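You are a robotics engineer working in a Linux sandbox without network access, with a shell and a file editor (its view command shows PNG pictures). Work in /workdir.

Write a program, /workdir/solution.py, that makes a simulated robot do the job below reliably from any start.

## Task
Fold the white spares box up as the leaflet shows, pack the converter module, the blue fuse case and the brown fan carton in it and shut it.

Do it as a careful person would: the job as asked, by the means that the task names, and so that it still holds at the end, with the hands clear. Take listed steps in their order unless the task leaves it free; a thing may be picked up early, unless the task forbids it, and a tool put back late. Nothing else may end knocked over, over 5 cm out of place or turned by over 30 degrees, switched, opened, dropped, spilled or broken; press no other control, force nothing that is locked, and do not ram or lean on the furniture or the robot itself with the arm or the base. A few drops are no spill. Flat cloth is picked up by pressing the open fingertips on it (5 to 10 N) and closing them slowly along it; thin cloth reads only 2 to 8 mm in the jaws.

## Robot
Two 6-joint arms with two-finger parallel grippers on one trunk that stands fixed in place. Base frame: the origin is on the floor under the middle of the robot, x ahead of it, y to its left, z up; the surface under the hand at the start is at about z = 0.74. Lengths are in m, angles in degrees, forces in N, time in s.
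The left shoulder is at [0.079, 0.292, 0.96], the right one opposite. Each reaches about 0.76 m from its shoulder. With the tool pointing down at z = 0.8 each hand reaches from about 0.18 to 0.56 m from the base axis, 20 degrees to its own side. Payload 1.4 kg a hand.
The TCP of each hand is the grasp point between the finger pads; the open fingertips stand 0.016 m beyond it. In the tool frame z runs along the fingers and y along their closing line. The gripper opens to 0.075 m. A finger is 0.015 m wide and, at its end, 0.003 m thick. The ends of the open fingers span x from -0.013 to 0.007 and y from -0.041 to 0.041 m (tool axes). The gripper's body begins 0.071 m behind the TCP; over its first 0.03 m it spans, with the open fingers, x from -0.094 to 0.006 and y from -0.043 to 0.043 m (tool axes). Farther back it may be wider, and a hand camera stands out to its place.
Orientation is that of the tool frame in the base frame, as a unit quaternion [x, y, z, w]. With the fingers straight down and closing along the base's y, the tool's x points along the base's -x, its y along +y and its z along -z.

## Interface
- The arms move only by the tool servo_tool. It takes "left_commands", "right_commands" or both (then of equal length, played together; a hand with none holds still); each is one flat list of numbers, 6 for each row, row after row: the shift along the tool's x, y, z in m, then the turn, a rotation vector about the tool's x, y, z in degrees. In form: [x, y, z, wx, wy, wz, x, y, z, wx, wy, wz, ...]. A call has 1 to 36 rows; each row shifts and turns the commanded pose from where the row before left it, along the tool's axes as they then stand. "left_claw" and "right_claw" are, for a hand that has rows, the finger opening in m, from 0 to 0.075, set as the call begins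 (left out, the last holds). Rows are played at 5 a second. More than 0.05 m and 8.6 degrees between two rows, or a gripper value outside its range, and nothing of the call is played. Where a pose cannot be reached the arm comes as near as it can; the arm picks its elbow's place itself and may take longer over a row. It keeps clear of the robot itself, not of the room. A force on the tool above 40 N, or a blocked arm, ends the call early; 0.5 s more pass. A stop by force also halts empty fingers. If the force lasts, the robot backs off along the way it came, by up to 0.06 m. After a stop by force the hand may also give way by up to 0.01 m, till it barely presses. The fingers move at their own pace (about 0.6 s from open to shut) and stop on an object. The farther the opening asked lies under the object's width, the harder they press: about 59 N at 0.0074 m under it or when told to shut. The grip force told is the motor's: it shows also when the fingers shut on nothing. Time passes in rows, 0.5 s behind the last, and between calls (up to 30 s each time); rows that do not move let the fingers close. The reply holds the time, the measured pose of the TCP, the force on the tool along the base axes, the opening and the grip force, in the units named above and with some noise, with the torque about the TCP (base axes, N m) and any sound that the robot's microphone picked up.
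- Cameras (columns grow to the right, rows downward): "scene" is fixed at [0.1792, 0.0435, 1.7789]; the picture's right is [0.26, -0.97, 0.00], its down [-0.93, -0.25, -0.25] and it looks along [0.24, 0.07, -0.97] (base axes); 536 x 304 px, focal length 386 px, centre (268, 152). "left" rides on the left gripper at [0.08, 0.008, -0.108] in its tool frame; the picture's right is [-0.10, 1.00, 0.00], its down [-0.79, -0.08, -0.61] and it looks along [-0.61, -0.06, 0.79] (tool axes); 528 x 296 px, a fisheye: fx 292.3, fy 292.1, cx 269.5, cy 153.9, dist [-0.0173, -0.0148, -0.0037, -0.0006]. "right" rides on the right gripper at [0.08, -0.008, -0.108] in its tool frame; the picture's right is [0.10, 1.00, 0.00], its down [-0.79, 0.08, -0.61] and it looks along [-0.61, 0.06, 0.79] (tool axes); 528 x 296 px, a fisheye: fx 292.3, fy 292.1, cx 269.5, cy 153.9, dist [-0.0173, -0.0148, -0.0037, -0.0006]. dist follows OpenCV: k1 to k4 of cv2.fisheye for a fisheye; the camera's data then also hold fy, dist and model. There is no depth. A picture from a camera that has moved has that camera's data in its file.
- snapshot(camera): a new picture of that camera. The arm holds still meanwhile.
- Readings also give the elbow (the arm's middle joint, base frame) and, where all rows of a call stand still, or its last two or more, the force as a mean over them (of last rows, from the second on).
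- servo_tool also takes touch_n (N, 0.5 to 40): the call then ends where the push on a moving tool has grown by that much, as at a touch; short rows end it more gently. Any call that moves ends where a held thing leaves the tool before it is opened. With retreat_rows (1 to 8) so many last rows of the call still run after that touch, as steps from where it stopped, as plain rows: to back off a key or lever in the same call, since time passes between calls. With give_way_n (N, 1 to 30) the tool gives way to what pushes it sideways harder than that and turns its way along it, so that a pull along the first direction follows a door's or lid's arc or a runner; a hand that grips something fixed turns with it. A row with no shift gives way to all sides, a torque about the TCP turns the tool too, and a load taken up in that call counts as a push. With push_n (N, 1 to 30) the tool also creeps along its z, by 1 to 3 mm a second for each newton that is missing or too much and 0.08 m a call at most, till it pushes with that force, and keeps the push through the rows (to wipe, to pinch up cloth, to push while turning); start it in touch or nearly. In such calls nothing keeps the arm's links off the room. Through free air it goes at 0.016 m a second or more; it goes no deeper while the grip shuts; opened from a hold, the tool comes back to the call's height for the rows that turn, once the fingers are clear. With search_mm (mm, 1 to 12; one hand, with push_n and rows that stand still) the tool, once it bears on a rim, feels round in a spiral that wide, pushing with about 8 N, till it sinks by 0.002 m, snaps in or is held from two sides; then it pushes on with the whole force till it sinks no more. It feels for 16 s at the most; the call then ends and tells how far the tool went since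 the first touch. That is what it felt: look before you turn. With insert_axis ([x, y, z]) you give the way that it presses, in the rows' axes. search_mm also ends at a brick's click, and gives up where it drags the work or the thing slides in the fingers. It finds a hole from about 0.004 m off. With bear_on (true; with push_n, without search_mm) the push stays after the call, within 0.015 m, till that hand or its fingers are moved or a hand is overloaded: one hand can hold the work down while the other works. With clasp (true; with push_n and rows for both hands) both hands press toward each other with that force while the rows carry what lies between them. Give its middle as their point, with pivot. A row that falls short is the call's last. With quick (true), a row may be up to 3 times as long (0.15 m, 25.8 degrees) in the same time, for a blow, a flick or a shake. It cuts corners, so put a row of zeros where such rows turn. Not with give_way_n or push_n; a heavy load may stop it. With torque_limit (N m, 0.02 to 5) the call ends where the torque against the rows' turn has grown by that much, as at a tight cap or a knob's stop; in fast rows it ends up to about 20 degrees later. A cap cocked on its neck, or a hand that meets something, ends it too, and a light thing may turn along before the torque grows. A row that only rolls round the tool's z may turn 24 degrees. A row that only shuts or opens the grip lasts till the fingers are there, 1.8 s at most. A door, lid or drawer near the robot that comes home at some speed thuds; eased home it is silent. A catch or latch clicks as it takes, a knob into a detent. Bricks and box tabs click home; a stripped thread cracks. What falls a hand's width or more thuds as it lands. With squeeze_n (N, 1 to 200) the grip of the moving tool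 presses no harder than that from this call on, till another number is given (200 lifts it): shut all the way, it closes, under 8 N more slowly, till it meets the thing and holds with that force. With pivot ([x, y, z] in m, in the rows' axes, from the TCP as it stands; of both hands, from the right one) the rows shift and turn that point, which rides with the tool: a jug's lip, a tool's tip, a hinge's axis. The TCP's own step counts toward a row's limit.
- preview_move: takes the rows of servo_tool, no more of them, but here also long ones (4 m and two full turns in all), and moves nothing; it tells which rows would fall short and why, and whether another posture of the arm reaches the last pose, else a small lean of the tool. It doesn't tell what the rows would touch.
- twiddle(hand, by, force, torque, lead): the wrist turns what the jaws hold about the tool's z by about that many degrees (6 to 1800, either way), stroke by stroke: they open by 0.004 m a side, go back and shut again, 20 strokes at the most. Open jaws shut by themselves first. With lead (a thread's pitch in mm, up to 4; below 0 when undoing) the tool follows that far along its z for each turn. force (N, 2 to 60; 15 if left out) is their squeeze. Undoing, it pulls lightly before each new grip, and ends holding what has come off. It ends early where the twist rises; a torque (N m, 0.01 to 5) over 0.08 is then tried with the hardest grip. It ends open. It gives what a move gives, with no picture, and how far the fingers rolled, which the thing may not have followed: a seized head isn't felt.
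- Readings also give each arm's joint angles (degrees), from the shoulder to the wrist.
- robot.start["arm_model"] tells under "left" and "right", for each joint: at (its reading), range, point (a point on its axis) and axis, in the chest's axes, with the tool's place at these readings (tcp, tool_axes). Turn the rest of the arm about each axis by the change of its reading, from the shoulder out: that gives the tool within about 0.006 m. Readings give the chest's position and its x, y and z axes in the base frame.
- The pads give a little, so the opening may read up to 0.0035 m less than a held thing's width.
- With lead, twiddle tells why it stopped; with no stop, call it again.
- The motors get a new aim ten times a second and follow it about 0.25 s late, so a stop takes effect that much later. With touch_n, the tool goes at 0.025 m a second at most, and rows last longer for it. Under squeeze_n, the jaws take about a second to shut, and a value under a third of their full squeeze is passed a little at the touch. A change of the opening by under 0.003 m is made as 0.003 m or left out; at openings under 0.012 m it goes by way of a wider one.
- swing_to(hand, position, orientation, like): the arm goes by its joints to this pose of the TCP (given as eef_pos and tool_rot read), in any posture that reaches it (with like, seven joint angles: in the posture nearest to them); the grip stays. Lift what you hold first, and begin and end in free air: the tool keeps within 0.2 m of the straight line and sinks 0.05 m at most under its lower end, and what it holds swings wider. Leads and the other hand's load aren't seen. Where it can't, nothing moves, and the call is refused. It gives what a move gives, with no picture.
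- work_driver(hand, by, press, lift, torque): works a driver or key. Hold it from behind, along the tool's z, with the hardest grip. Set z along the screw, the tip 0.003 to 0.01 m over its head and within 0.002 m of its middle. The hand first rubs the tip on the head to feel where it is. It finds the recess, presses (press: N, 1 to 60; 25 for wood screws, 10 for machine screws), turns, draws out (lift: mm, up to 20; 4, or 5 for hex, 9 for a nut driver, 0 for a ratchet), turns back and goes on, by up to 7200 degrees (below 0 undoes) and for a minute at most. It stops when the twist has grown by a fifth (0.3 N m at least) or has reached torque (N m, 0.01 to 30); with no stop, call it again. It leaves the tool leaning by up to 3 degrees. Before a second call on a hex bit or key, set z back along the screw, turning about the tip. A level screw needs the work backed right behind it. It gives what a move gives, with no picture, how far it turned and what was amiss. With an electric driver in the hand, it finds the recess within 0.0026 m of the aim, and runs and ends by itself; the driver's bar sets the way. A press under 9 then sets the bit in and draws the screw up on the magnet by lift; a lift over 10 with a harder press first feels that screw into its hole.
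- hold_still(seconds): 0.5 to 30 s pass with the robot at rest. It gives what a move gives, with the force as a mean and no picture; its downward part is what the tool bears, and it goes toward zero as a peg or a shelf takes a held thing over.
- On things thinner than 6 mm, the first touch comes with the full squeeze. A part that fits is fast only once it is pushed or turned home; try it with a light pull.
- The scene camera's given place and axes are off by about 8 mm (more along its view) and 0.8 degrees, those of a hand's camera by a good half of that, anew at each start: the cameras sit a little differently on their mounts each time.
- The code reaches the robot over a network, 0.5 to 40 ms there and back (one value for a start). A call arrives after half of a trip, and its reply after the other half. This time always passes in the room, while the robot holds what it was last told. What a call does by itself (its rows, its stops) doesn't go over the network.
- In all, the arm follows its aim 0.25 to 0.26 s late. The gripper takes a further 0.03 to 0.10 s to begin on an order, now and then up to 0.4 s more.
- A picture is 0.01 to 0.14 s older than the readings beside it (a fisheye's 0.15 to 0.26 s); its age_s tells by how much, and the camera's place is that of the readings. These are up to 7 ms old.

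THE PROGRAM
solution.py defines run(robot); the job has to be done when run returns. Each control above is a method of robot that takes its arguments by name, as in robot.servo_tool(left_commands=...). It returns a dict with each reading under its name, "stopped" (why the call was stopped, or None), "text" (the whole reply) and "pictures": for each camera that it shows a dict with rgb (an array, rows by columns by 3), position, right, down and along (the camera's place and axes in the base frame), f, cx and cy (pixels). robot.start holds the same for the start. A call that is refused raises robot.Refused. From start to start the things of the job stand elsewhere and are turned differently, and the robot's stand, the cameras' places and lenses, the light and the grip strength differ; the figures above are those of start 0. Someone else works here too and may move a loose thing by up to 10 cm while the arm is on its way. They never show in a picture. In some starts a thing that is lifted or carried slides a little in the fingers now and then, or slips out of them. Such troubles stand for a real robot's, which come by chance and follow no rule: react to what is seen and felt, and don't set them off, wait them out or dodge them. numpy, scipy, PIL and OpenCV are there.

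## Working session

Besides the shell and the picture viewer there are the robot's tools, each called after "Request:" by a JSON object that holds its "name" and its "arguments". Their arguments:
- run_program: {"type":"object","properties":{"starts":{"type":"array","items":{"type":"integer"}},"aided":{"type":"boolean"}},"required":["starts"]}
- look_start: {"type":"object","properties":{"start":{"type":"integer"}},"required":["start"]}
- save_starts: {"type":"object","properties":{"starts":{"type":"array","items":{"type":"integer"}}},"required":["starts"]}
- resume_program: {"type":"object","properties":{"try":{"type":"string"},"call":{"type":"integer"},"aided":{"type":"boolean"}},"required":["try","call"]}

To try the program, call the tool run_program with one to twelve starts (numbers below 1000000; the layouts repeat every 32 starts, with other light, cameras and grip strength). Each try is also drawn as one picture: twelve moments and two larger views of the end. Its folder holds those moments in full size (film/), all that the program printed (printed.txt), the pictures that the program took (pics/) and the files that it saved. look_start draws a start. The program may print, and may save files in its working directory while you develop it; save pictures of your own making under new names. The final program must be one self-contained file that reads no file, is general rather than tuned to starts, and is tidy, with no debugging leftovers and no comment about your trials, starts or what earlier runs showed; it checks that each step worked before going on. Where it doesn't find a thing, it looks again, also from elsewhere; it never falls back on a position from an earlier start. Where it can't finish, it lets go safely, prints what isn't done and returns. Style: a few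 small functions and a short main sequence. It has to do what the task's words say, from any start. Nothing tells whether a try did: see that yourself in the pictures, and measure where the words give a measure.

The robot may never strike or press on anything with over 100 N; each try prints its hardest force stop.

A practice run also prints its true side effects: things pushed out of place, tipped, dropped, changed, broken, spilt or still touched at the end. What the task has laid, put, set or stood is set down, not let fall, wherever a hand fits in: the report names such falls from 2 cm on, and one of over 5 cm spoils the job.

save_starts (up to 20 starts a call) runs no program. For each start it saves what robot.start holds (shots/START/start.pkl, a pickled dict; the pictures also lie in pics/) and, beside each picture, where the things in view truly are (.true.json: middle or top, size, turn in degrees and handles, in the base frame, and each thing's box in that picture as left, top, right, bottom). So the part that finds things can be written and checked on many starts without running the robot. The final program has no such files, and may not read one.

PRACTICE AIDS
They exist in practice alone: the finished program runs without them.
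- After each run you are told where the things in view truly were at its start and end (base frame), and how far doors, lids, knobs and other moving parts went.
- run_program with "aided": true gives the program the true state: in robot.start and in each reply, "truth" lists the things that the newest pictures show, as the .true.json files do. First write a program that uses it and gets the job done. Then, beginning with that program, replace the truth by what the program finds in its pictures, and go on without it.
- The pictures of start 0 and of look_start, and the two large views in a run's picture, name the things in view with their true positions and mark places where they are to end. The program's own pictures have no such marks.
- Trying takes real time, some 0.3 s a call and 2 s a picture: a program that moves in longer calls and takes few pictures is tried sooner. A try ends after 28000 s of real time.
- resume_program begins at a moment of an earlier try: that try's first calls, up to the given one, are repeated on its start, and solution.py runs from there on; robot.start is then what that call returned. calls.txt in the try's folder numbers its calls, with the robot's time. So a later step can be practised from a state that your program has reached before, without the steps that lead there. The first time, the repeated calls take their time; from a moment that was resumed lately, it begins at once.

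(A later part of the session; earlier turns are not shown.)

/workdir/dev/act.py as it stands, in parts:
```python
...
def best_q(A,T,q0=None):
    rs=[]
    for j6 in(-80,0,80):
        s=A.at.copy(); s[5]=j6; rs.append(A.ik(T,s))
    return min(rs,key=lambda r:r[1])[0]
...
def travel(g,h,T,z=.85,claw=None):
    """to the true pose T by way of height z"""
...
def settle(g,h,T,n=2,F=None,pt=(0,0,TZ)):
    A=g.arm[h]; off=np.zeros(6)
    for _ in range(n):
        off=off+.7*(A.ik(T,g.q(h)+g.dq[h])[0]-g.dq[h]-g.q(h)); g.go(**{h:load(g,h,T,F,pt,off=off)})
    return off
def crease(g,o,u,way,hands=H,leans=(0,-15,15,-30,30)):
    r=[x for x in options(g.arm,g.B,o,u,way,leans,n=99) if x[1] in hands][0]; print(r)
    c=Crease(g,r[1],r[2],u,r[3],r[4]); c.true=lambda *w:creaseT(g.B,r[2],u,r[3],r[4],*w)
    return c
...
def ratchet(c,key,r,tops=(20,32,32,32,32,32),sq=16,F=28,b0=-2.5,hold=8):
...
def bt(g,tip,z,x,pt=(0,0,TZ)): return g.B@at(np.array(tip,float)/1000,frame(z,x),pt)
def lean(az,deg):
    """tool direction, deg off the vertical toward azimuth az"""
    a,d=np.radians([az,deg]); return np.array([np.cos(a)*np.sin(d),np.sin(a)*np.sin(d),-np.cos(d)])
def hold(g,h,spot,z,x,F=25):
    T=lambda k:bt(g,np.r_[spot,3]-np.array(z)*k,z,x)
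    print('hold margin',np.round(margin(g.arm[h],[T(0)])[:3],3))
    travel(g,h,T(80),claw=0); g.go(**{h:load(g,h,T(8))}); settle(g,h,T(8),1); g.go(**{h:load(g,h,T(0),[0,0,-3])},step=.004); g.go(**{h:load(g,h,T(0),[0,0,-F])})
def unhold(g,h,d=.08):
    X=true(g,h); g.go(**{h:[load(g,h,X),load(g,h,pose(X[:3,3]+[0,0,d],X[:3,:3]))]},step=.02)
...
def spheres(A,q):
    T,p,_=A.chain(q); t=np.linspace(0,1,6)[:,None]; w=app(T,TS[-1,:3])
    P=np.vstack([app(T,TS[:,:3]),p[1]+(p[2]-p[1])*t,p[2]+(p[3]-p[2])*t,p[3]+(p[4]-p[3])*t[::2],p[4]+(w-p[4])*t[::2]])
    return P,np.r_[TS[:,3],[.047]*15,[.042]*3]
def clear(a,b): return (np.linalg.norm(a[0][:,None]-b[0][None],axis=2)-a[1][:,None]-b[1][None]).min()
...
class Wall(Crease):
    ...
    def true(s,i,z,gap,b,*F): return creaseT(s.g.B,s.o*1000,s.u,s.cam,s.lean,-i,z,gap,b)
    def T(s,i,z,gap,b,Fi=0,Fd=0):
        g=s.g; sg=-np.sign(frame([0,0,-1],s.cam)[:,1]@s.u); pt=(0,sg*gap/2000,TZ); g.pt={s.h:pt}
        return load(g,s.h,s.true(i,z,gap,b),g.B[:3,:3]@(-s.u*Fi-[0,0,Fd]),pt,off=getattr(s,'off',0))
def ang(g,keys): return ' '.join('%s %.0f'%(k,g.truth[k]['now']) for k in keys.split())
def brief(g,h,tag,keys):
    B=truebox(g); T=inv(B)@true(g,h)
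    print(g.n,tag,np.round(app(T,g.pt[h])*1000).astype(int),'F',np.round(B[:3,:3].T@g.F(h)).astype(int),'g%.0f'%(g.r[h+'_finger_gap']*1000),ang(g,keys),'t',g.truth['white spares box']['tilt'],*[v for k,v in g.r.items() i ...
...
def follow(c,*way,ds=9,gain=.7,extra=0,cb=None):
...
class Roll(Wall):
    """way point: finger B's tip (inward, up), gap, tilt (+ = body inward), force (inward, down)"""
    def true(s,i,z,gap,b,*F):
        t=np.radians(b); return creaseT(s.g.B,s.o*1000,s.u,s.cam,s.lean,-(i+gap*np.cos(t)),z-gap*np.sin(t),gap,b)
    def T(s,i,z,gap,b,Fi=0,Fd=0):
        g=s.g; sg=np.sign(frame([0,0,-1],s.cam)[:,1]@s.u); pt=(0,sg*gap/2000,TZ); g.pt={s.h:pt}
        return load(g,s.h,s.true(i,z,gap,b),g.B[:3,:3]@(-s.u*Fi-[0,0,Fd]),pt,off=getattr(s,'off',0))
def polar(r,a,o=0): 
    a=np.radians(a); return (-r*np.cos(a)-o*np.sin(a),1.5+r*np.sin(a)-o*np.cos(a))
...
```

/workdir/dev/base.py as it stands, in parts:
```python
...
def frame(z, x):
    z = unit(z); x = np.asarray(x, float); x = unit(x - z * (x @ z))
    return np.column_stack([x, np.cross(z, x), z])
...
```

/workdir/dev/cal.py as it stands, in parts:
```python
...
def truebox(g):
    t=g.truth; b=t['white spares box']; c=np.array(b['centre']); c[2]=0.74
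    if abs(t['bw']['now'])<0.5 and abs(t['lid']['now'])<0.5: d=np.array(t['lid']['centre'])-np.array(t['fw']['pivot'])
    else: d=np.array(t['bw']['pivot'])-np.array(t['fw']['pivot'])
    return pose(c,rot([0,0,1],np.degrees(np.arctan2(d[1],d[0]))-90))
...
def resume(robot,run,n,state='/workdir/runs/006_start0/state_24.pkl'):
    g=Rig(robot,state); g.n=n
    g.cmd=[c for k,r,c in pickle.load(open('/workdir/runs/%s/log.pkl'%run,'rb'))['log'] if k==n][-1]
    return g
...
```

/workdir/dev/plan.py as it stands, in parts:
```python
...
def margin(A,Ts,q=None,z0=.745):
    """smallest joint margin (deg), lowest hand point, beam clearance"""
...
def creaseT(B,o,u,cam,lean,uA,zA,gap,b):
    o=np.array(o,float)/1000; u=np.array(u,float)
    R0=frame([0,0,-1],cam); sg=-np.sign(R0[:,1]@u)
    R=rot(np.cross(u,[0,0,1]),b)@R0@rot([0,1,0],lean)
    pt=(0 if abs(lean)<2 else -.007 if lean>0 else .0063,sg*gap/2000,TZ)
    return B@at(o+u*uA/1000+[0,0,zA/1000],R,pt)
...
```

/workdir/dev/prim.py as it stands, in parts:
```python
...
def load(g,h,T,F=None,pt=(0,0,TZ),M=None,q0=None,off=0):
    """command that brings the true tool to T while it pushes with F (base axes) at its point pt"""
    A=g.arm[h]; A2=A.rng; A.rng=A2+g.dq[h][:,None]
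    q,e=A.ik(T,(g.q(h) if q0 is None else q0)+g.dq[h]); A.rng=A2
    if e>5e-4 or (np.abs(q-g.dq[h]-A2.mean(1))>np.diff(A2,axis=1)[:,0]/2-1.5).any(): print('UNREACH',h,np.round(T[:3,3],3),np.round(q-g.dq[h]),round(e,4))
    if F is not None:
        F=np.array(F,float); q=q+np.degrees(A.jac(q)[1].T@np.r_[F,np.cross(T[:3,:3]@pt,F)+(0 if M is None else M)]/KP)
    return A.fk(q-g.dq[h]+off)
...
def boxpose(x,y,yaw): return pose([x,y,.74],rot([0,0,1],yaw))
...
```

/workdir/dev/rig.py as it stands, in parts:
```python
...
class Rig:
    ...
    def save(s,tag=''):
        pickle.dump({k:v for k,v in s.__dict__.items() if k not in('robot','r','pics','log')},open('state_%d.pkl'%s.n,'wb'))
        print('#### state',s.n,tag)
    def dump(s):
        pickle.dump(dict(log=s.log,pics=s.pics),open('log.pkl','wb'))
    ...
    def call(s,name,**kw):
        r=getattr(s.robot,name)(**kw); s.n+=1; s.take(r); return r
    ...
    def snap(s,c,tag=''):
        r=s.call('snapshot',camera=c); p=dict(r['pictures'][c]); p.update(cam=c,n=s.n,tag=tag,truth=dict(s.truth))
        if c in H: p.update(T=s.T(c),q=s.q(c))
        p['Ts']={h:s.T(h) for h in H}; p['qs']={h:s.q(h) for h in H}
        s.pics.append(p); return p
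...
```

Request:
{"name": "resume_program", "arguments": {"try": "038_start0", "call": 279, "aided": true}}

```text
start 0: the program ran to its end; ended at 814 s after 117 calls; force stops 0; side effects: sp box is still touched; picture: runs/042_start0/film.png
truly, at the start (base frame, m): white spares box middle [0.415, 0.133, 0.741], turned -5.0 degrees; converter module middle [0.571, -0.081, 0.749], turned -130.0 degrees; white spares box inside top [0.415, 0.135, 0.743], turned -5.0 degrees; blue fuse case middle [0.406, -0.308, 0.749], turned -120.0 degrees; brown fan carton middle [0.434, -0.145, 0.749], turned 18.0 degrees; white spares box left side middle [0.287, 0.144, 0.741], turned to 0.0 degrees (shut 90.0, open 0.0); white spares box back wall middle [0.424, 0.241, 0.741], turned to -0.0 degrees (shut 90.0, open 0.0); white spares box left back ear middle [0.297, 0.251, 0.741], turned to 0.0 degrees (shut 90.0, open 0.0); white spares box front wall middle [0.406, 0.025, 0.741], turned to -0.0 degrees (shut 90.0, open 0.0); white spares box left front ear middle [0.278, 0.037, 0.741], turned to -0.0 degrees (shut 90.0, open 0.0); white spares box wall top middle [0.403, -0.005, 0.741], turned to -0.0 degrees (shut 90.0, open 0.0); white spares box right side middle [0.543, 0.122, 0.741], turned to 0.0 degrees (shut 90.0, open 0.0); white spares box lid middle [0.433, 0.344, 0.741], turned to 0.0 degrees (shut 90.0, open 0.0); white spares box left lid wing middle [0.317, 0.357, 0.741], turned to 0.0 degrees (shut 90.0, open 0.0); white spares box right back ear middle [0.552, 0.229, 0.741], turned to 0.0 degrees (shut 90.0, open 0.0); white spares box inner wall middle [0.4, -0.034, 0.741], turned to -0.0 degrees (shut 90.0, open 0.0)
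truly, at the end (base frame, m): white spares box middle [0.4, 0.168, 0.741], turned 0.0 degrees; converter module middle [0.571, -0.081, 0.749], turned -130.0 degrees; white spares box inside top [0.4, 0.169, 0.743], turned 0.0 degrees; blue fuse case middle [0.406, -0.308, 0.749], turned -120.0 degrees; brown fan carton middle [0.434, -0.145, 0.749], turned 18.0 degrees; white spares box back wall middle [0.4, 0.276, 0.741], turned to 0.1 degrees (shut 90.0, open 0.0); white spares box left back ear middle [0.326, 0.249, 0.77], turned to 83.7 degrees (shut 90.0, open 0.0); white spares box right back ear middle [0.476, 0.25, 0.771], turned to 82.5 degrees (shut 90.0, open 0.0); white spares box left front ear middle [0.326, 0.087, 0.77], turned to 84.8 degrees (shut 90.0, open 0.0); white spares box front wall middle [0.401, 0.059, 0.742], turned to 0.3 degrees (shut 90.0, open 0.0); white spares box left side middle [0.297, 0.167, 0.768], turned to 85.5 degrees (shut 90.0, open 0.0); white spares box wall top middle [0.401, 0.029, 0.742], turned to -0.3 degrees (shut 90.0, open 0.0); white spares box right front ear middle [0.476, 0.086, 0.771], turned to 84.1 degrees (shut 90.0, open 0.0); white spares box inner wall middle [0.401, 0.0, 0.742], turned to -0.3 degrees (shut 90.0, open 0.0); white spares box right side middle [0.505, 0.168, 0.768], turned to 83.8 degrees (shut 90.0, open 0.0); white spares box lid middle [0.4, 0.379, 0.742], turned to -0.1 degrees (shut 90.0, open 0.0)
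truly, parts that move: white spares box left side turns from 90 (shut) to 0 (open) degrees: 0 at the start, 0 to 90.4 on the way, 85.5 at the end; white spares box back wall turns from 90 (shut) to 0 (open) degrees: -0 at the start, -1.3 to 0.4 on the way, 0.1 at the end; white spares box left back ear turns from 90 (shut) to 0 (open) degrees: 0 at the start, -1 to 140.4 on the way, 83.7 at the end; white spares box front wall turns from 90 (shut) to 0 (open) degrees: -0 at the start, -1.4 to 9.8 on the way, 0.3 at the end; white spares box left front ear turns from 90 (shut) to 0 (open) degrees: -0 at the start, -0.9 to 142.1 on the way, 84.8 at the end; white spares box wall top turns from 90 (shut) to 0 (open) degrees: -0 at the start, -0.3 to 7.3 on the way, -0.3 at the end; white spares box right side turns from 90 (shut) to 0 (open) degrees: 0 at the start, 0 to 89 on the way, 83.8 at the end; white spares box lid turns from 90 (shut) to 0 (open) degrees: 0 at the start, -0.3 to 0.2 on the way, -0.1 at the end
hold margin [33.105  0.051  0.09 ]
312 ebR margin 22 [0.0019, (60, 59.6, 84.3), (110, 109.9, 83.3), (142, 137.9, 82.9)] max 138.9 rest 82.9 sR 82.8
325 efR margin 14 [0.0019, (60, 59.0, 85.0), (110, 109.2, 84.0), (142, 141.2, 83.7)] max 141.3 rest 84.4 sR 83.9
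338 ebL margin 39 [0.0019, (60, 58.5, 85.2), (110, 108.2, 84.0), (142, 140.2, 83.9)] max 140.4 rest 83.8 sL 84.4
hold margin [40.206  0.04   0.207]
359 efL margin 40 [0.0019, (60, 58.7, 86.3), (110, 109.5, 85.4), (142, 141.6, 85.2)] max 142.1 rest 84.9 sL 84.6
#### state 364 
hold margin [56.463  0.07   0.123]
fw 0 wt 0 iw 0 sL 86 sR 84 efL 85 efR 84
#### state 383 
389 [0 0] [  -8 -210    0] F [-2 -1  7] g75 fw 0 wt 0 iw 0 sL 86 sR 84 efL 85 efR 84 t 0
390 [0 0] [  -9 -208    0] F [-1 -3  5] g75 fw 0 wt 0 iw 0 sL 86 sR 84 efL 85 efR 84 t 0
391 [0 0] [  -8 -189    1] F [-1 -4  4] g75 fw 0 wt -0 iw -0 sL 86 sR 84 efL 85 efR 84 t 0
392 [5 0] [  -7 -187   10] F [ 0 -6 -2] g75 fw 3 wt 1 iw 1 sL 86 sR 84 efL 85 efR 84 t 0
393 [10  0] [  -6 -186   20] F [-2 -7 -1] g75 fw 5 wt 4 iw 3 sL 86 sR 84 efL 85 efR 84 t 0
394 [20  0] [  -7 -182   35] F [ 0 -7  0] g75 fw 10 wt 7 iw 7 sL 86 sR 84 efL 85 efR 84 t 0
395 [30  0] [  -9 -144   60] F [-1  0 -1] g75 fw 0 wt -0 iw -0 sL 86 sR 84 efL 85 efR 84 t 0
396 [40  0] [  -6 -130   76] F [ 0 -2 -1] g75 fw 0 wt -0 iw -0 sL 86 sR 84 efL 85 efR 84 t 0
#### state 396
```

```bash
cd /workdir
cat > solution.py <<'E'
import sys; sys.path.insert(0,'/workdir/dev')
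from act import *
def run(robot):
    g=resume(robot,'041_start0',462)
    try: main(g)
    finally: g.dump()
def AB(A,zB,iB=-3):
    return (iB,zB,np.hypot(A[0]-iB,A[1]-zB),-np.degrees(np.arctan2(A[1]-zB,A[0]-iB)))
def main(g):
    g.snap('scene'); g.B=truebox(g); h='right'
    c=Roll(g,h,(-10,-81.5,0),(0,-1,0),(-1,0,0),-20); cb=lambda w:brief(g,h,np.round(w[:4]),K)
    c.w=(-4,41,75,-55); c.off=g.arm[h].ik(g.cmd[h],g.q(h))[0]-g.q(h)
    follow(c,AB((36,85),34),AB((46,60),28),AB((44,40),25),AB((35,25),20),AB((22,17),17),cb=cb,extra=1); g.snap(h); g.save()
    c.go((-3,17,10,0),claw=0,still=3); brief(g,h,'shut',K); g.snap(h); g.save()
E
```

```text
(no output)
```

Request:
{"name": "resume_program", "arguments": {"try": "041_start0", "call": 462, "aided": true}}

```text
start 0: the program ran to its end; ended at 1013 s after 21 calls; force stops 0; side effects: sp box is still touched; sp box front is still touched; sp box inner is still touched; picture: runs/043_start0/film.png
truly, at the start (base frame, m): white spares box middle [0.415, 0.133, 0.741], turned -5.0 degrees; converter module middle [0.571, -0.081, 0.749], turned -130.0 degrees; white spares box inside top [0.415, 0.135, 0.743], turned -5.0 degrees; blue fuse case middle [0.406, -0.308, 0.749], turned -120.0 degrees; brown fan carton middle [0.434, -0.145, 0.749], turned 18.0 degrees; white spares box left side middle [0.287, 0.144, 0.741], turned to 0.0 degrees (shut 90.0, open 0.0); white spares box back wall middle [0.424, 0.241, 0.741], turned to -0.0 degrees (shut 90.0, open 0.0); white spares box left back ear middle [0.297, 0.251, 0.741], turned to 0.0 degrees (shut 90.0, open 0.0); white spares box front wall middle [0.406, 0.025, 0.741], turned to -0.0 degrees (shut 90.0, open 0.0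); white spares box left front ear middle [0.278, 0.037, 0.741], turned to -0.0 degrees (shut 90.0, open 0.0); white spares box wall top middle [0.403, -0.005, 0.741], turned to -0.0 degrees (shut 90.0, open 0.0); white spares box right side middle [0.543, 0.122, 0.741], turned to 0.0 degrees (shut 90.0, open 0.0); white spares box lid middle [0.433, 0.344, 0.741], turned to 0.0 degrees (shut 90.0, open 0.0); white spares box left lid wing middle [0.317, 0.357, 0.741], turned to 0.0 degrees (shut 90.0, open 0.0); white spares box right back ear middle [0.552, 0.229, 0.741], turned to 0.0 degrees (shut 90.0, open 0.0); white spares box inner wall middle [0.4, -0.034, 0.741], turned to -0.0 degrees (shut 90.0, open 0.0)
truly, at the end (base frame, m): white spares box middle [0.399, 0.147, 0.741], turned 0.0 degrees; converter module middle [0.571, -0.081, 0.749], turned -130.0 degrees; white spares box inside top [0.399, 0.148, 0.743], turned 0.0 degrees; blue fuse case middle [0.406, -0.308, 0.749], turned -120.0 degrees; brown fan carton middle [0.434, -0.145, 0.749], turned 18.0 degrees; white spares box wall top middle [0.399, 0.067, 0.797], turned to 37.1 degrees (shut 90.0, open 0.0); white spares box inner wall middle [0.399, 0.079, 0.776], turned to 120.6 degrees (shut 90.0, open 0.0); white spares box front wall middle [0.399, 0.065, 0.768], turned to 89.8 degrees (shut 90.0, open 0.0); white spares box back wall middle [0.399, 0.255, 0.741], turned to 0.1 degrees (shut 90.0, open 0.0); white spares box left front ear middle [0.326, 0.068, 0.77], turned to 89.6 degrees (shut 90.0, open 0.0); white spares box left back ear middle [0.324, 0.232, 0.77], turned to 74.5 degrees (shut 90.0, open 0.0); white spares box right front ear middle [0.473, 0.069, 0.77], turned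 to 89.6 degrees (shut 90.0, open 0.0); white spares box right back ear middle [0.474, 0.234, 0.77], turned to 71.5 degrees (shut 90.0, open 0.0); white spares box left side middle [0.296, 0.146, 0.768], turned to 86.2 degrees (shut 90.0, open 0.0); white spares box right side middle [0.502, 0.147, 0.768], turned to 86.2 degrees (shut 90.0, open 0.0); white spares box lid middle [0.398, 0.358, 0.742], turned to -0.1 degrees (shut 90.0, open 0.0)
truly, parts that move: white spares box left side turns from 90 (shut) to 0 (open) degrees: 0 at the start, 0 to 86.2 on the way, 86.2 at the end; white spares box back wall turns from 90 (shut) to 0 (open) degrees: -0 at the start, -0 to 2.9 on the way, 0.1 at the end; white spares box left back ear turns from 90 (shut) to 0 (open) degrees: 0 at the start, 0 to 74.5 on the way, 74.5 at the end; white spares box front wall turns from 90 (shut) to 0 (open) degrees: -0 at the start, -0 to 91 on the way, 89.8 at the end; white spares box left front ear turns from 90 (shut) to 0 (open) degrees: -0 at the start, -0 to 93.4 on the way, 89.6 at the end; white spares box wall top turns from 90 (shut) to 0 (open) degrees: -0 at the start, -0 to 37.1 on the way, 37.1 at the end; white spares box right side turns from 90 (shut) to 0 (open) degrees: 0 at the start, 0 to 86.2 on the way, 86.2 at the end; white spares box lid turns from 90 (shut) to 0 (open) degrees: 0 at the start, -0.1 to 0 on the way, -0.1 at the end
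465 [ -3.  34.  64. -53.] [ -5 -81  44] F [ 0 -3  1] g64 fw 90 wt 6 iw 60 sL 78 sR 75 efL 91 efR 93 t 0
470 [ -3.  28.  59. -33.] [ -2 -82  36] F [-1 -3  2] g58 fw 88 wt 6 iw 78 sL 78 sR 77 efL 89 efR 89 t 0
474 [ -3.  25.  49. -18.] [ -3 -80  36] F [-2 -4  9] g50 fw 91 wt 8 iw 90 sL 79 sR 79 efL 93 efR 94 t 0
477 [-3. 20. 38. -7.] [ -3 -83  31] F [-4 -2 15] g39 fw 90 wt 13 iw 107 sL 82 sR 82 efL 90 efR 90 t 0
480 [-3. 17. 25. -0.] [ -4 -84  28] F [-3  0 18] g26 fw 90 wt 25 iw 117 sL 85 sR 85 efL 90 efR 90 t 0
#### state 481 
482 shut [ -4 -81  28] F [-5 -1 20] g17 fw 90 wt 37 iw 120 sL 86 sR 86 efL 90 efR 90 t 0
#### state 483
```

```bash
cd /workdir; cat > solution.py <<'E'
import sys; sys.path.insert(0,'/workdir/dev')
from act import *
def run(robot):
    g=resume(robot,'043_start0',481)
    try: main(g)
    finally: g.dump()
def main(g):
    g.snap('scene'); g.B=truebox(g); h='right'
    c=Roll(g,h,(-10,-81.5,0),(0,-1,0),(-1,0,0),-20); cb=lambda w:brief(g,h,w,K)
    c.go((-2,15,26,-22,0,12),still=1); cb('tilt')
    c.go((-2,15,18,-22,0,12),claw=0,still=3,squeeze_n=40); cb('shut')
    for k in range(2):
        for b in(-14,-6,2,8):
            c.go((-2,15,c.gap(),b,0,18),still=1); cb(b)
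        w=c.gap()+6; c.go((-2,15,w,0,0,5),claw=w,still=1,squeeze_n=200); cb('open'); c.go((-2,12,w,-15,0,5),still=1); c.go((-2,12,w-6,-15,0,10),claw=0,still=3); cb('shut')
    g.save(); c.go((-2,14,10,0)); c.go((-12,14,30,0),claw=30,still=2); cb('open'); c.go((-12,90,30,0)); cb('up'); g.snap(h); g.save()
E
```

```text
(no output)
```

Request:
{"name": "resume_program", "arguments": {"try": "043_start0", "call": 481, "aided": true}}

```text
start 0: the program ran to its end; ended at 1035 s after 21 calls; force stops 0; side effects: sp box is still touched; picture: runs/044_start0/film.png
truly, at the start (base frame, m): white spares box middle [0.415, 0.133, 0.741], turned -5.0 degrees; converter module middle [0.571, -0.081, 0.749], turned -130.0 degrees; white spares box inside top [0.415, 0.135, 0.743], turned -5.0 degrees; blue fuse case middle [0.406, -0.308, 0.749], turned -120.0 degrees; brown fan carton middle [0.434, -0.145, 0.749], turned 18.0 degrees; white spares box left side middle [0.287, 0.144, 0.741], turned to 0.0 degrees (shut 90.0, open 0.0); white spares box back wall middle [0.424, 0.241, 0.741], turned to -0.0 degrees (shut 90.0, open 0.0); white spares box left back ear middle [0.297, 0.251, 0.741], turned to 0.0 degrees (shut 90.0, open 0.0); white spares box front wall middle [0.406, 0.025, 0.741], turned to -0.0 degrees (shut 90.0, open 0.0); white spares box left front ear middle [0.278, 0.037, 0.741], turned to -0.0 degrees (shut 90.0, open 0.0); white spares box wall top middle [0.403, -0.005, 0.741], turned to -0.0 degrees (shut 90.0, open 0.0); white spares box right side middle [0.543, 0.122, 0.741], turned to 0.0 degrees (shut 90.0, open 0.0); white spares box lid middle [0.433, 0.344, 0.741], turned to 0.0 degrees (shut 90.0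, open 0.0); white spares box left lid wing middle [0.317, 0.357, 0.741], turned to 0.0 degrees (shut 90.0, open 0.0); white spares box right back ear middle [0.552, 0.229, 0.741], turned to 0.0 degrees (shut 90.0, open 0.0); white spares box inner wall middle [0.4, -0.034, 0.741], turned to -0.0 degrees (shut 90.0, open 0.0)
truly, at the end (base frame, m): white spares box middle [0.397, 0.138, 0.741], turned -1.0 degrees; converter module middle [0.571, -0.081, 0.749], turned -130.0 degrees; white spares box inside top [0.397, 0.14, 0.743], turned -1.0 degrees; blue fuse case middle [0.406, -0.308, 0.749], turned -120.0 degrees; brown fan carton middle [0.434, -0.145, 0.749], turned 18.0 degrees; white spares box inner wall middle [0.395, 0.047, 0.8], turned to 74.2 degrees (shut 90.0, open 0.0); white spares box back wall middle [0.399, 0.246, 0.742], turned to 0.2 degrees (shut 90.0, open 0.0); white spares box wall top middle [0.395, 0.023, 0.787], turned to 31.7 degrees (shut 90.0, open 0.0); white spares box left back ear middle [0.323, 0.226, 0.77], turned to 74.5 degrees (shut 90.0, open 0.0); white spares box front wall middle [0.395, 0.04, 0.762], turned to 51.5 degrees (shut 90.0, open 0.0); white spares box right back ear middle [0.475, 0.224, 0.77], turned to 71.5 degrees (shut 90.0, open 0.0); white spares box left front ear middle [0.321, 0.058, 0.77], turned to 83.6 degrees (shut 90.0, open 0.0); white spares box left side middle [0.293, 0.14, 0.768], turned to 85.2 degrees (shut 90.0, open 0.0); white spares box right front ear middle [0.47, 0.055, 0.77], turned to 83.6 degrees (shut 90.0, open 0.0); white spares box right side middle [0.501, 0.136, 0.768], turned to 85.3 degrees (shut 90.0, open 0.0); white spares box lid middle [0.401, 0.349, 0.742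], turned to -0.2 degrees (shut 90.0, open 0.0)
truly, parts that move: white spares box left side turns from 90 (shut) to 0 (open) degrees: 0 at the start, 0 to 87.8 on the way, 85.2 at the end; white spares box back wall turns from 90 (shut) to 0 (open) degrees: -0 at the start, -0.4 to 0.9 on the way, 0.2 at the end; white spares box left back ear turns from 90 (shut) to 0 (open) degrees: 0 at the start, 0 to 74.5 on the way, 74.5 at the end; white spares box front wall turns from 90 (shut) to 0 (open) degrees: -0 at the start, -0 to 91 on the way, 51.5 at the end; white spares box left front ear turns from 90 (shut) to 0 (open) degrees: -0 at the start, -0 to 93.4 on the way, 83.6 at the end; white spares box wall top turns from 90 (shut) to 0 (open) degrees: -0 at the start, -0 to 59 on the way, 31.7 at the end; white spares box right side turns from 90 (shut) to 0 (open) degrees: 0 at the start, 0 to 87.8 on the way, 85.3 at the end; white spares box lid turns from 90 (shut) to 0 (open) degrees: 0 at the start, -0.2 to 0 on the way, -0.2 at the end
483 tilt [ -2 -83  15] F [ 2  2 10] g26 fw 90 wt 31 iw 118 sL 86 sR 86 efL 90 efR 90 t 0
484 shut [ -3 -81  15] F [2 4 9] g20 fw 90 wt 35 iw 124 sL 87 sR 87 efL 90 efR 90 t 0
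485 -14 [ -5 -84  13] F [ 2  4 16] g16 fw 90 wt 43 iw 124 sL 87 sR 87 efL 90 efR 90 t 0
486 -6 [ -6 -84  13] F [ 1  1 14] g11 fw 90 wt 51 iw 124 sL 87 sR 87 efL 90 efR 90 t 0
487 2 [ -8 -83  13] F [-3 -3 17] g8 fw 90 wt 58 iw 122 sL 88 sR 88 efL 90 efR 90 t 0
488 8 [-10 -82  13] F [-2 -6 17] g10 fw 90 wt 59 iw 120 sL 88 sR 88 efL 90 efR 90 t 0
489 open [ -6 -86   2] F [2 2 1] g16 fw 90 wt 53 iw 121 sL 88 sR 88 efL 90 efR 90 t 0
491 shut [ -6 -78  -1] F [ 5 12  6] g17 fw 90 wt 53 iw 118 sL 88 sR 88 efL 90 efR 90 t 0
492 -14 [ -9 -82  -4] F [ 3 10 10] g16 fw 90 wt 56 iw 117 sL 88 sR 88 efL 90 efR 90 t 0
493 -6 [-10 -84  -4] F [ 2  3 12] g10 fw 90 wt 58 iw 121 sL 88 sR 88 efL 90 efR 90 t 0
494 2 [-12 -81  -3] F [-1 -4 13] g10 fw 90 wt 58 iw 120 sL 88 sR 88 efL 90 efR 90 t 0
495 8 [-13 -83  -1] F [ -5 -11  13] g10 fw 91 wt 59 iw 121 sL 88 sR 88 efL 90 efR 90 t 1
496 open [ -6 -87   2] F [2 2 3] g16 fw 90 wt 57 iw 119 sL 88 sR 88 efL 90 efR 90 t 0
498 shut [ -5 -77  -1] F [ 6 13  7] g17 fw 90 wt 53 iw 118 sL 88 sR 88 efL 90 efR 90 t 0
#### state 498 
500 open [ -5 -83   7] F [-1  0 -1] g30 fw 89 wt 45 iw 108 sL 88 sR 88 efL 90 efR 90 t 0
501 up [ -1 -85  88] F [ 0 -1  0] g30 fw 52 wt 32 iw 74 sL 85 sR 85 efL 84 efR 84 t 0
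#### state 502
```

```bash
cd /workdir
cat >> dev/act.py <<'E'
def AB(A,zB,iB=-3):
    return (iB,zB,np.hypot(A[0]-iB,A[1]-zB),-np.degrees(np.arctan2(A[1]-zB,A[0]-iB)))
def AG(A,gap,b):
    t=np.radians(b); return (A[0]-gap*np.cos(t),A[1]+gap*np.sin(t),gap,b)
E
cat > solution.py <<'E'
import sys; sys.path.insert(0,'/workdir/dev')
from act import *
def run(robot):
    g=resume(robot,'042_start0',383)
    try: main(g)
    finally: g.dump()
def main(g):
    g.snap('scene'); g.B=truebox(g); h='right'
    unhold(g,'left'); g.B=truebox(g)
    c=crease(g,[(-25,-134.5,0)],(0,-1,0),[(-12,3,70,0),(-8,3,50,25)],['left'],(0,))
    travel(g,c.h,c.true(-12,70,75,0),claw=75); g.snap(c.h)
    ratchet(c,'wt iw',58.8,tops=(35,),hold=.5,b0=-4,sq=12); print(ang(g,K))
    g.B=truebox(g); hold(g,'left',(-10,35),lean(-90,15),(-1,0,0),25); g.snap('scene'); g.B=truebox(g); print(ang(g,K)); g.save()
    c=Roll(g,h,(-10,-81.5,0),(0,-1,0),(-1,0,0),-20); cb=lambda w:brief(g,h,np.round(w[:4]),K)
    travel(g,h,c.true(-128,70,75,-58),claw=75); g.snap(h); c.go((-128,8,75,-58)); c.off=settle(g,h,c.true(-128,8,75,-58),1); c.go((-128,0,75,-58,0,2)); cb((0,0))
    c.go((-100,0,75,-58,1,2)); cb((0,0)); c.w=(-100,0,75,-58)
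    follow(c,(-96,12,75,-58),*[(*polar(92,a,2),75,-58) for a in(20,35,50)],cb=cb); g.call('hold_still',seconds=10)
    follow(c,(*polar(92,15,2),75,-58),(-125,20,75,-58),cb=cb,ds=25); g.save()
    c.go((-125,22,3,-52),claw=0,still=2); c.w=(-125,22,3,-52)
    follow(c,(-105,24,3,-52),*[(*polar(95,a,4),3,-52) for a in(25,45,65,80,88)],cb=cb,ds=14); g.save()
    follow(c,AG((14,97),30,-55),AB((30,87),38),AB((42,72),33),AB((48,56),28),AB((46,36),24),AB((34,21),18),AB((20,15),15),cb=cb,extra=1); g.snap(h); g.save()
    c.go((-3,15,10,0),claw=0,still=3,squeeze_n=15); cb((0,0)); c.go((-3,15,10,0),claw=0,still=3,squeeze_n=200); cb((0,0)); g.snap(h); g.save()
E
```

```text
(no output)
```

Request:
{"name": "resume_program", "arguments": {"try": "042_start0", "call": 383, "aided": true}}

```text
start 0: the program ran to its end; ended at 902 s after 91 calls; force stops 1, the hardest at 40 N; side effects: sp box is still touched; sp box front is still touched; sp box inner is still touched; picture: runs/045_start0/film.png
truly, at the start (base frame, m): white spares box middle [0.415, 0.133, 0.741], turned -5.0 degrees; converter module middle [0.571, -0.081, 0.749], turned -130.0 degrees; white spares box inside top [0.415, 0.135, 0.743], turned -5.0 degrees; blue fuse case middle [0.406, -0.308, 0.749], turned -120.0 degrees; brown fan carton middle [0.434, -0.145, 0.749], turned 18.0 degrees; white spares box left side middle [0.287, 0.144, 0.741], turned to 0.0 degrees (shut 90.0, open 0.0); white spares box back wall middle [0.424, 0.241, 0.741], turned to -0.0 degrees (shut 90.0, open 0.0); white spares box left back ear middle [0.297, 0.251, 0.741], turned to 0.0 degrees (shut 90.0, open 0.0); white spares box front wall middle [0.406, 0.025, 0.741], turned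 to -0.0 degrees (shut 90.0, open 0.0); white spares box left front ear middle [0.278, 0.037, 0.741], turned to -0.0 degrees (shut 90.0, open 0.0); white spares box wall top middle [0.403, -0.005, 0.741], turned to -0.0 degrees (shut 90.0, open 0.0); white spares box right side middle [0.543, 0.122, 0.741], turned to 0.0 degrees (shut 90.0, open 0.0); white spares box lid middle [0.433, 0.344, 0.741], turned to 0.0 degrees (shut 90.0, open 0.0); white spares box left lid wing middle [0.317, 0.357, 0.741], turned to 0.0 degrees (shut 90.0, open 0.0); white spares box right back ear middle [0.552, 0.229, 0.741], turned to 0.0 degrees (shut 90.0, open 0.0); white spares box inner wall middle [0.4, -0.034, 0.741], turned to -0.0 degrees (shut 90.0, open 0.0)
truly, at the end (base frame, m): white spares box middle [0.405, 0.173, 0.742], turned -2.0 degrees; converter module middle [0.571, -0.081, 0.749], turned -130.0 degrees; white spares box inside top [0.405, 0.175, 0.743], turned -2.0 degrees; blue fuse case middle [0.406, -0.308, 0.749], turned -120.0 degrees; brown fan carton middle [0.434, -0.145, 0.749], turned 18.0 degrees; white spares box front wall middle [0.402, 0.092, 0.769], turned to 90.4 degrees (shut 90.0, open 0.0); white spares box inner wall middle [0.402, 0.098, 0.771], turned to 112.0 degrees (shut 90.0, open 0.0); white spares box wall top middle [0.402, 0.095, 0.796], turned to 68.0 degrees (shut 90.0, open 0.0); white spares box back wall middle [0.409, 0.281, 0.741], turned to 0.2 degrees (shut 90.0, open 0.0); white spares box left back ear middle [0.335, 0.258, 0.769], turned to 82.7 degrees (shut 90.0, open 0.0); white spares box left front ear middle [0.329, 0.098, 0.769], turned to 89.9 degrees (shut 90.0, open 0.0); white spares box right back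 ear middle [0.481, 0.253, 0.769], turned to 81.7 degrees (shut 90.0, open 0.0); white spares box left side middle [0.303, 0.177, 0.768], turned to 88.3 degrees (shut 90.0, open 0.0); white spares box right side middle [0.507, 0.169, 0.768], turned to 88.3 degrees (shut 90.0, open 0.0); white spares box lid middle [0.413, 0.384, 0.742], turned to -0.0 degrees (shut 90.0, open 0.0); white spares box left lid wing middle [0.296, 0.392, 0.742], turned to 0.2 degrees (shut 90.0, open 0.0)
truly, parts that move: white spares box left side turns from 90 (shut) to 0 (open) degrees: 0 at the start, 0 to 90.4 on the way, 88.3 at the end; white spares box back wall turns from 90 (shut) to 0 (open) degrees: -0 at the start, -1.3 to 1.1 on the way, 0.2 at the end; white spares box left back ear turns from 90 (shut) to 0 (open) degrees: 0 at the start, -1 to 140.4 on the way, 82.7 at the end; white spares box front wall turns from 90 (shut) to 0 (open) degrees: -0 at the start, -1.4 to 92.3 on the way, 90.4 at the end; white spares box left front ear turns from 90 (shut) to 0 (open) degrees: -0 at the start, -0.9 to 142.1 on the way, 89.9 at the end; white spares box wall top turns from 90 (shut) to 0 (open) degrees: -0 at the start, -0.1 to 75.4 on the way, 68 at the end; white spares box right side turns from 90 (shut) to 0 (open) degrees: 0 at the start, 0 to 89 on the way, 88.3 at the end; white spares box lid turns from 90 (shut) to 0 (open) degrees: 0 at the start, -0.3 to 0.2 on the way, -0 at the end
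] g75 fw 0 wt 6 iw 3 sL 85 sR 85 efL 84 efR 68 t 0
STOP stopped in row 2 (right hand): the force on the tool passed its limit at 40 N (the reading []
415 [0 0] [  -4 -203   -4] F [ 2  1 -2] g75 fw 0 wt 6 iw 3 sL 85 sR 85 efL 84 efR 68 t 0
417 [-96.  12.  75. -58.] [  -8 -182    8] F [ 0  0 -2] g75 fw 3 wt 8 iw 6 sL 85 sR 85 efL 84 efR 68 t 0
420 [-87.  31.  75. -58.] [  -6 -173   30] F [ 1 -1  1] g75 fw 10 wt 13 iw 9 sL 85 sR 85 efL 84 efR 68 t 0
423 [-77.  53.  75. -58.] [  -4 -161   53] F [ 0 -3 -2] g75 fw 20 wt 17 iw 12 sL 85 sR 84 efL 84 efR 68 t 1
426 [-61.  71.  75. -58.] [  -4 -143   74] F [-1 -3 -2] g75 fw 34 wt 18 iw 12 sL 85 sR 80 efL 84 efR 72 t 1
429 [-89.  23.  75. -58.] [  -5 -170   32] F [0 0 1] g75 fw 17 wt 9 iw 6 sL 85 sR 80 efL 84 efR 72 t 0
431 [-125.   20.   75.  -58.] [ -10 -213   19] F [ 0  1 -2] g75 fw 17 wt 9 iw 6 sL 85 sR 80 efL 84 efR 72 t 0
#### state 431 
434 [-105.   24.    3.  -52.] [  -8 -191   26] F [-1  0  0] g0 fw 17 wt 9 iw 6 sL 85 sR 80 efL 84 efR 72 t 0
436 [-88.  38.   3. -52.] [  -9 -179   36] F [ 1 -1  0] g0 fw 19 wt 9 iw 6 sL 85 sR 80 efL 84 efR 72 t 0
438 [-70.  66.   3. -52.] [  -8 -160   64] F [ 1 -1  0] g0 fw 31 wt 12 iw 8 sL 85 sR 80 efL 84 efR 72 t 0
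440 [-44.  86.   3. -52.] [  -7 -133   86] F [ 0 -2 -3] g0 fw 47 wt 15 iw 10 sL 85 sR 78 efL 84 efR 77 t 0
442 [-20.  94.   3. -52.] [  -4 -106  103] F [-2 -3  1] g0 fw 64 wt 16 iw 11 sL 85 sR 78 efL 86 efR 82 t 0
443 [ -7.  96.   3. -52.] [ -6 -93 103] F [-2 -3  0] g0 fw 71 wt 16 iw 11 sL 84 sR 78 efL 87 efR 85 t 0
#### state 443 
447 [ -3.  72.  30. -55.] [  -2 -101   73] F [ 0 -1  1] g30 fw 78 wt 14 iw 10 sL 84 sR 78 efL 88 efR 86 t 0
452 [ -3.  38.  59. -56.] [  -2 -100   39] F [ 0 -2  2] g59 fw 89 wt 14 iw 10 sL 84 sR 78 efL 89 efR 89 t 0
456 [ -3.  33.  60. -41.] [  -1 -101   40] F [-1 -4  4] g59 fw 92 wt 26 iw 17 sL 84 sR 78 efL 108 efR 98 t 0
460 [ -3.  28.  58. -29.] [ -2 -98  36] F [-2 -2  7] g59 fw 92 wt 54 iw 18 sL 84 sR 81 efL 113 efR 104 t 0
464 [ -3.  24.  50. -14.] [ -3 -98  40] F [-5 -6 16] g50 fw 92 wt 56 iw 35 sL 84 sR 84 efL 107 efR 105 t 0
467 [-3. 18. 37. -5.] [ -4 -89  44] F [-8 -6 21] g36 fw 92 wt 55 iw 41 sL 85 sR 85 efL 106 efR 104 t 0
470 [-3. 15. 23. -0.] [  3 -90   0] F [-1  4  5] g23 fw 89 wt 73 iw 94 sL 88 sR 88 efL 90 efR 90 t 0
#### state 471 
472 [0 0] [  2 -86   2] F [1 2 3] g9 fw 90 wt 68 iw 112 sL 88 sR 88 efL 90 efR 90 t 0
473 [0 0] [  1 -87   1] F [-1 -1  2] g9 fw 90 wt 68 iw 112 sL 88 sR 88 efL 90 efR 90 t 0
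#### state 474
```

```bash
cd /workdir
cat > solution.py <<'E'
import sys; sys.path.insert(0,'/workdir/dev')
from act import *
def run(robot):
    g=resume(robot,'045_start0',474)
    try: main(g)
    finally: g.dump()
def main(g):
    g.snap('scene'); g.B=truebox(g); h='right'
    c=Roll(g,h,(-10,-81.5,0),(0,-1,0),(-1,0,0),-20); cb=lambda w:brief(g,h,w,K)
    c.go((-3,8,9,0),claw=9,still=2); cb('hold'); c.go((-13,10,30,0),claw=30,still=2); cb('open'); c.go((-13,75,30,0)); cb('up'); g.snap(h); g.save()
    g.B=truebox(g); c.go((2,70,3,0),claw=0,still=3); c.off=settle(g,h,c.true(2,66,3,0),2)
    for F in(3,8,14,20,28):
        c.go((2,57,3,0,0,F),still=1); cb(F)
    c.go((2,57,3,0)); c.go((2,90,3,0)); cb('off'); unhold(g,'left'); cb('free'); g.snap(h); g.save()
    print(g.r['text'][:1500])
E
```

```text
(no output)
```

Request:
{"name": "resume_program", "arguments": {"try": "045_start0", "call": 474, "aided": true}}

```text
start 0: the program ran to its end; ended at 918 s after 17 calls; force stops 1, the hardest at 40 N; side effects: sp box front is still touched; sp box inner is still touched; picture: runs/046_start0/film.png
truly, at the start (base frame, m): white spares box middle [0.415, 0.133, 0.741], turned -5.0 degrees; converter module middle [0.571, -0.081, 0.749], turned -130.0 degrees; white spares box inside top [0.415, 0.135, 0.743], turned -5.0 degrees; blue fuse case middle [0.406, -0.308, 0.749], turned -120.0 degrees; brown fan carton middle [0.434, -0.145, 0.749], turned 18.0 degrees; white spares box left side middle [0.287, 0.144, 0.741], turned to 0.0 degrees (shut 90.0, open 0.0); white spares box back wall middle [0.424, 0.241, 0.741], turned to -0.0 degrees (shut 90.0, open 0.0); white spares box left back ear middle [0.297, 0.251,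 0.741], turned to 0.0 degrees (shut 90.0, open 0.0); white spares box front wall middle [0.406, 0.025, 0.741], turned to -0.0 degrees (shut 90.0, open 0.0); white spares box left front ear middle [0.278, 0.037, 0.741], turned to -0.0 degrees (shut 90.0, open 0.0); white spares box wall top middle [0.403, -0.005, 0.741], turned to -0.0 degrees (shut 90.0, open 0.0); white spares box right side middle [0.543, 0.122, 0.741], turned to 0.0 degrees (shut 90.0, open 0.0); white spares box lid middle [0.433, 0.344, 0.741], turned to 0.0 degrees (shut 90.0, open 0.0); white spares box left lid wing middle [0.317, 0.357, 0.741], turned to 0.0 degrees (shut 90.0, open 0.0); white spares box right back ear middle [0.552, 0.229, 0.741], turned to 0.0 degrees (shut 90.0, open 0.0); white spares box inner wall middle [0.4, -0.034, 0.741], turned to -0.0 degrees (shut 90.0, open 0.0)
truly, at the end (base frame, m): white spares box middle [0.388, 0.146, 0.77], turned -5.0 degrees; converter module middle [0.571, -0.081, 0.749], turned -130.0 degrees; white spares box inside top [0.388, 0.148, 0.771], turned -5.0 degrees; blue fuse case middle [0.406, -0.308, 0.749], turned -120.0 degrees; brown fan carton middle [0.434, -0.145, 0.749], turned 18.0 degrees; white spares box wall top middle [0.381, 0.072, 0.829], turned to 54.9 degrees (shut 90.0, open 0.0); white spares box inner wall middle [0.381, 0.074, 0.805], turned to 122.1 degrees (shut 90.0, open 0.0); white spares box front wall middle [0.381, 0.067, 0.801], turned to 90.5 degrees (shut 90.0, open 0.0); white spares box left front ear middle [0.308, 0.076, 0.801], turned to 90.0 degrees (shut 90.0, open 0.0); white spares box right front ear middle [0.454, 0.064, 0.802], turned to 90.0 degrees (shut 90.0, open 0.0); white spares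 box right back ear middle [0.467, 0.224, 0.792], turned to 82.4 degrees (shut 90.0, open 0.0); white spares box left back ear middle [0.321, 0.236, 0.791], turned to 82.6 degrees (shut 90.0, open 0.0); white spares box back wall middle [0.397, 0.254, 0.762], turned to -1.3 degrees (shut 90.0, open 0.0); white spares box left side middle [0.286, 0.156, 0.795], turned to 88.2 degrees (shut 90.0, open 0.0); white spares box right side middle [0.489, 0.139, 0.797], turned to 88.4 degrees (shut 90.0, open 0.0); white spares box lid middle [0.405, 0.356, 0.753], turned to -0.3 degrees (shut 90.0, open 0.0)
truly, parts that move: white spares box left side turns from 90 (shut) to 0 (open) degrees: 0 at the start, 0 to 88.4 on the way, 88.2 at the end; white spares box back wall turns from 90 (shut) to 0 (open) degrees: -0 at the start, -1.3 to 7.2 on the way, -1.3 at the end; white spares box left back ear turns from 90 (shut) to 0 (open) degrees: 0 at the start, 0 to 83.7 on the way, 82.6 at the end; white spares box front wall turns from 90 (shut) to 0 (open) degrees: -0 at the start, -0.2 to 92.3 on the way, 90.5 at the end; white spares box left front ear turns from 90 (shut) to 0 (open) degrees: -0 at the start, -0 to 113.1 on the way, 90 at the end; white spares box wall top turns from 90 (shut) to 0 (open) degrees: -0 at the start, -0 to 75.4 on the way, 54.9 at the end; white spares box right side turns from 90 (shut) to 0 (open) degrees: 0 at the start, 0 to 88.4 on the way, 88.4 at the end; white spares box lid turns from 90 (shut) to 0 (open) degrees: 0 at the start, -0.3 to 3 on the way, -0.3 at the end
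476 hold [  4 -84   3] F [ 1  3 -1] g9 fw 90 wt 68 iw 112 sL 88 sR 88 efL 90 efR 90 t 0
477 open [  3 -85   6] F [-1 -2 -1] g30 fw 88 wt 59 iw 96 sL 88 sR 88 efL 89 efR 89 t 0
478 up [  3 -84  65] F [-2 -5 -1] g30 fw 83 wt 47 iw 81 sL 88 sR 88 efL 89 efR 89 t 8
#### state 479 
483 3 [  1 -76  56] F [ 1  2 -1] g8 fw 90 wt 60 iw 119 sL 88 sR 88 efL 90 efR 90 t 3
484 8 [  1 -77  49] F [0 0 1] g8 fw 90 wt 60 iw 119 sL 88 sR 88 efL 90 efR 90 t 1
485 14 [ -1 -78  43] F [1 1 8] g8 fw 90 wt 60 iw 119 sL 88 sR 88 efL 90 efR 90 t 0
486 20 [ -2 -79  41] F [ 1  2 12] g8 fw 90 wt 60 iw 119 sL 88 sR 88 efL 90 efR 90 t 0
487 28 [ -5 -79  39] F [ 2  2 19] g8 fw 90 wt 60 iw 120 sL 88 sR 88 efL 90 efR 90 t 0
489 off [  2 -71  77] F [ 0  0 -6] g8 fw 90 wt 49 iw 123 sL 88 sR 88 efL 90 efR 90 t 9
490 free [  1 -75  81] F [ 0 -1 -2] g8 fw 90 wt 55 iw 122 sL 88 sR 88 efL 90 efR 90 t 4
#### state 491 
clock: 917.8
left_eef_pos: [0.4019, 0.2105, 0.8772]
left_tool_rot: [0.034, 0.98, -0.195, 0.028]
left_force: [0.7, 0.3, -0.3]
left_ft_torque: [0.01, -0.04, 0.01]
left_finger_gap: 0.0
left_grasp_force: 39.6
left_joint angles: [4.2, 26.6, 0.0, 97.7, 51.4, 67.6, 1.1]
left_elbow: [0.1979, 0.2901, 1.196]
right_eef_pos: [0.3724, 0.094, 0.8477]
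right_tool_rot: [0.064, 0.979, 0.022, 0.194]
right_force: [0.1, -0.9, -1.9]
right_ft_torque: [-0.07, -0.02, -0.06]
right_finger_gap: 0.008
right_grasp_force: 58.8
right_joint angles: [53.1, 47.7, 0.0, 67.1, 50.5, 107.1, 58.4]
right_elbow: [0.1891, -0.1281, 1.1381]
left joints allow a turn about the tool's z of: [120.0, -120.0]
chest position: [0.0, -0.0001, 0.96]
chest axes: [[1.0, 0.0, 0.0], [0.0, 1.0, 0.0], [0.0, 0.0, 1.0]]
stops so far: 2, the hardest at 40 N
```

```bash
cd /workdir; cat > /tmp/s2.py <<'E'
import sys; sys.path.insert(0,'/workdir/dev')
from act import *
S0=pickle.load(open('/workdir/runs/045_start0/state_474.pkl','rb')); arms=S0['arm']
B=boxpose(.405,.173,-2)
for xr in(4,-50):
  TR=creaseT(B,(xr,-81.5,0),(0,-1,0),(-1,0,0),-20,-8,5,9,0); sp=spheres(arms['right'],best_q(arms['right'],TR)); out=[]
  for x in(50,70,88):
    for az in(-130,-110,-90,-70,-50):
        for l in(25,35,45,55):
            for ca in(0,90,-90):
                R=frame(lean(az,l),lean(az+ca,90)); T=B@at(np.array([x,-80,57])/1000,R); m,low,beam,qs=margin(arms['left'],[T])
                if m>5: out.append((int(clear(spheres(arms['left'],qs[0]),sp)*1000),x,az,l,ca,int(m),int(low*1000)))
  print(xr); [print(o) for o in sorted(out,reverse=True)[:5]]; [print(o) for o in sorted(out,reverse=True) if o[4]==0 and o[3]==35][:0]
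E
python3 /tmp/s2.py | head -40
```

```text
4
(24, 88, -90, 55, -90, 33, 66)
(19, 88, -110, 45, 0, 14, 46)
(15, 88, -110, 35, 0, 20, 68)
(13, 88, -90, 55, 0, 23, 24)
(12, 70, -110, 55, 0, 12, 24)
(15, 88, -110, 35, 0, 20, 68)
(1, 88, -90, 35, 0, 19, 68)
(-1, 70, -110, 35, 0, 25, 68)
(-3, 70, -90, 35, 0, 18, 68)
(-20, 50, -110, 35, 0, 30, 68)
(-22, 50, -90, 35, 0, 18, 68)
-50
(64, 88, -110, 45, 0, 14, 46)
(64, 70, -110, 55, 0, 12, 24)
(62, 88, -110, 35, 0, 20, 68)
(57, 70, -110, 45, 0, 20, 46)
(54, 88, -90, 55, 0, 23, 24)
(62, 88, -110, 35, 0, 20, 68)
(47, 70, -110, 35, 0, 25, 68)
(38, 88, -90, 35, 0, 19, 68)
(30, 50, -110, 35, 0, 30, 68)
(23, 70, -90, 35, 0, 18, 68)
(9, 50, -90, 35, 0, 18, 68)
```

```bash
cd /workdir; cat > solution.py <<'E'
import sys; sys.path.insert(0,'/workdir/dev')
from act import *
def run(robot):
    g=resume(robot,'045_start0',474)
    try: main(g)
    finally: g.dump()
def main(g):
    g.snap('scene'); g.B=truebox(g); h='right'
    c=Roll(g,h,(0,-81.5,0),(0,-1,0),(-1,0,0),-20); cb=lambda w:brief(g,h,w,K)
    c.go((-2,6,9,0,0,3),claw=0,squeeze_n=8,still=2); cb('hold')
    unhold(g,'left'); g.B=truebox(g); cb('free')
    z=lean(-110,40); x=lean(-110,90); T=lambda k:bt(g,(86,-88,55+k),z,x)
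    g.go(left=[load(g,'left',bt(g,(86,0,90),z,x)),load(g,'left',T(20))]); off=settle(g,'left',T(14),2); g.pt['left']=(0,0,TZ)
    for F in(2,5,8,12,16,22,28):
        g.go(left=load(g,'left',T(0),[0,0,-F],off=off),still=1); brief(g,'left',F,K)
    g.go(left=[load(g,'left',T(0)),load(g,'left',T(30)),load(g,'left',bt(g,(86,30,100),z,x))]); brief(g,'left','off',K)
    c.go((-2,6,9,0),claw=9,still=2,squeeze_n=200); c.go((-17,10,40,0),claw=40,still=2); cb('open'); c.go((-17,85,40,0)); cb('up'); g.snap(h); g.save()
E
```

```text
(no output)
```

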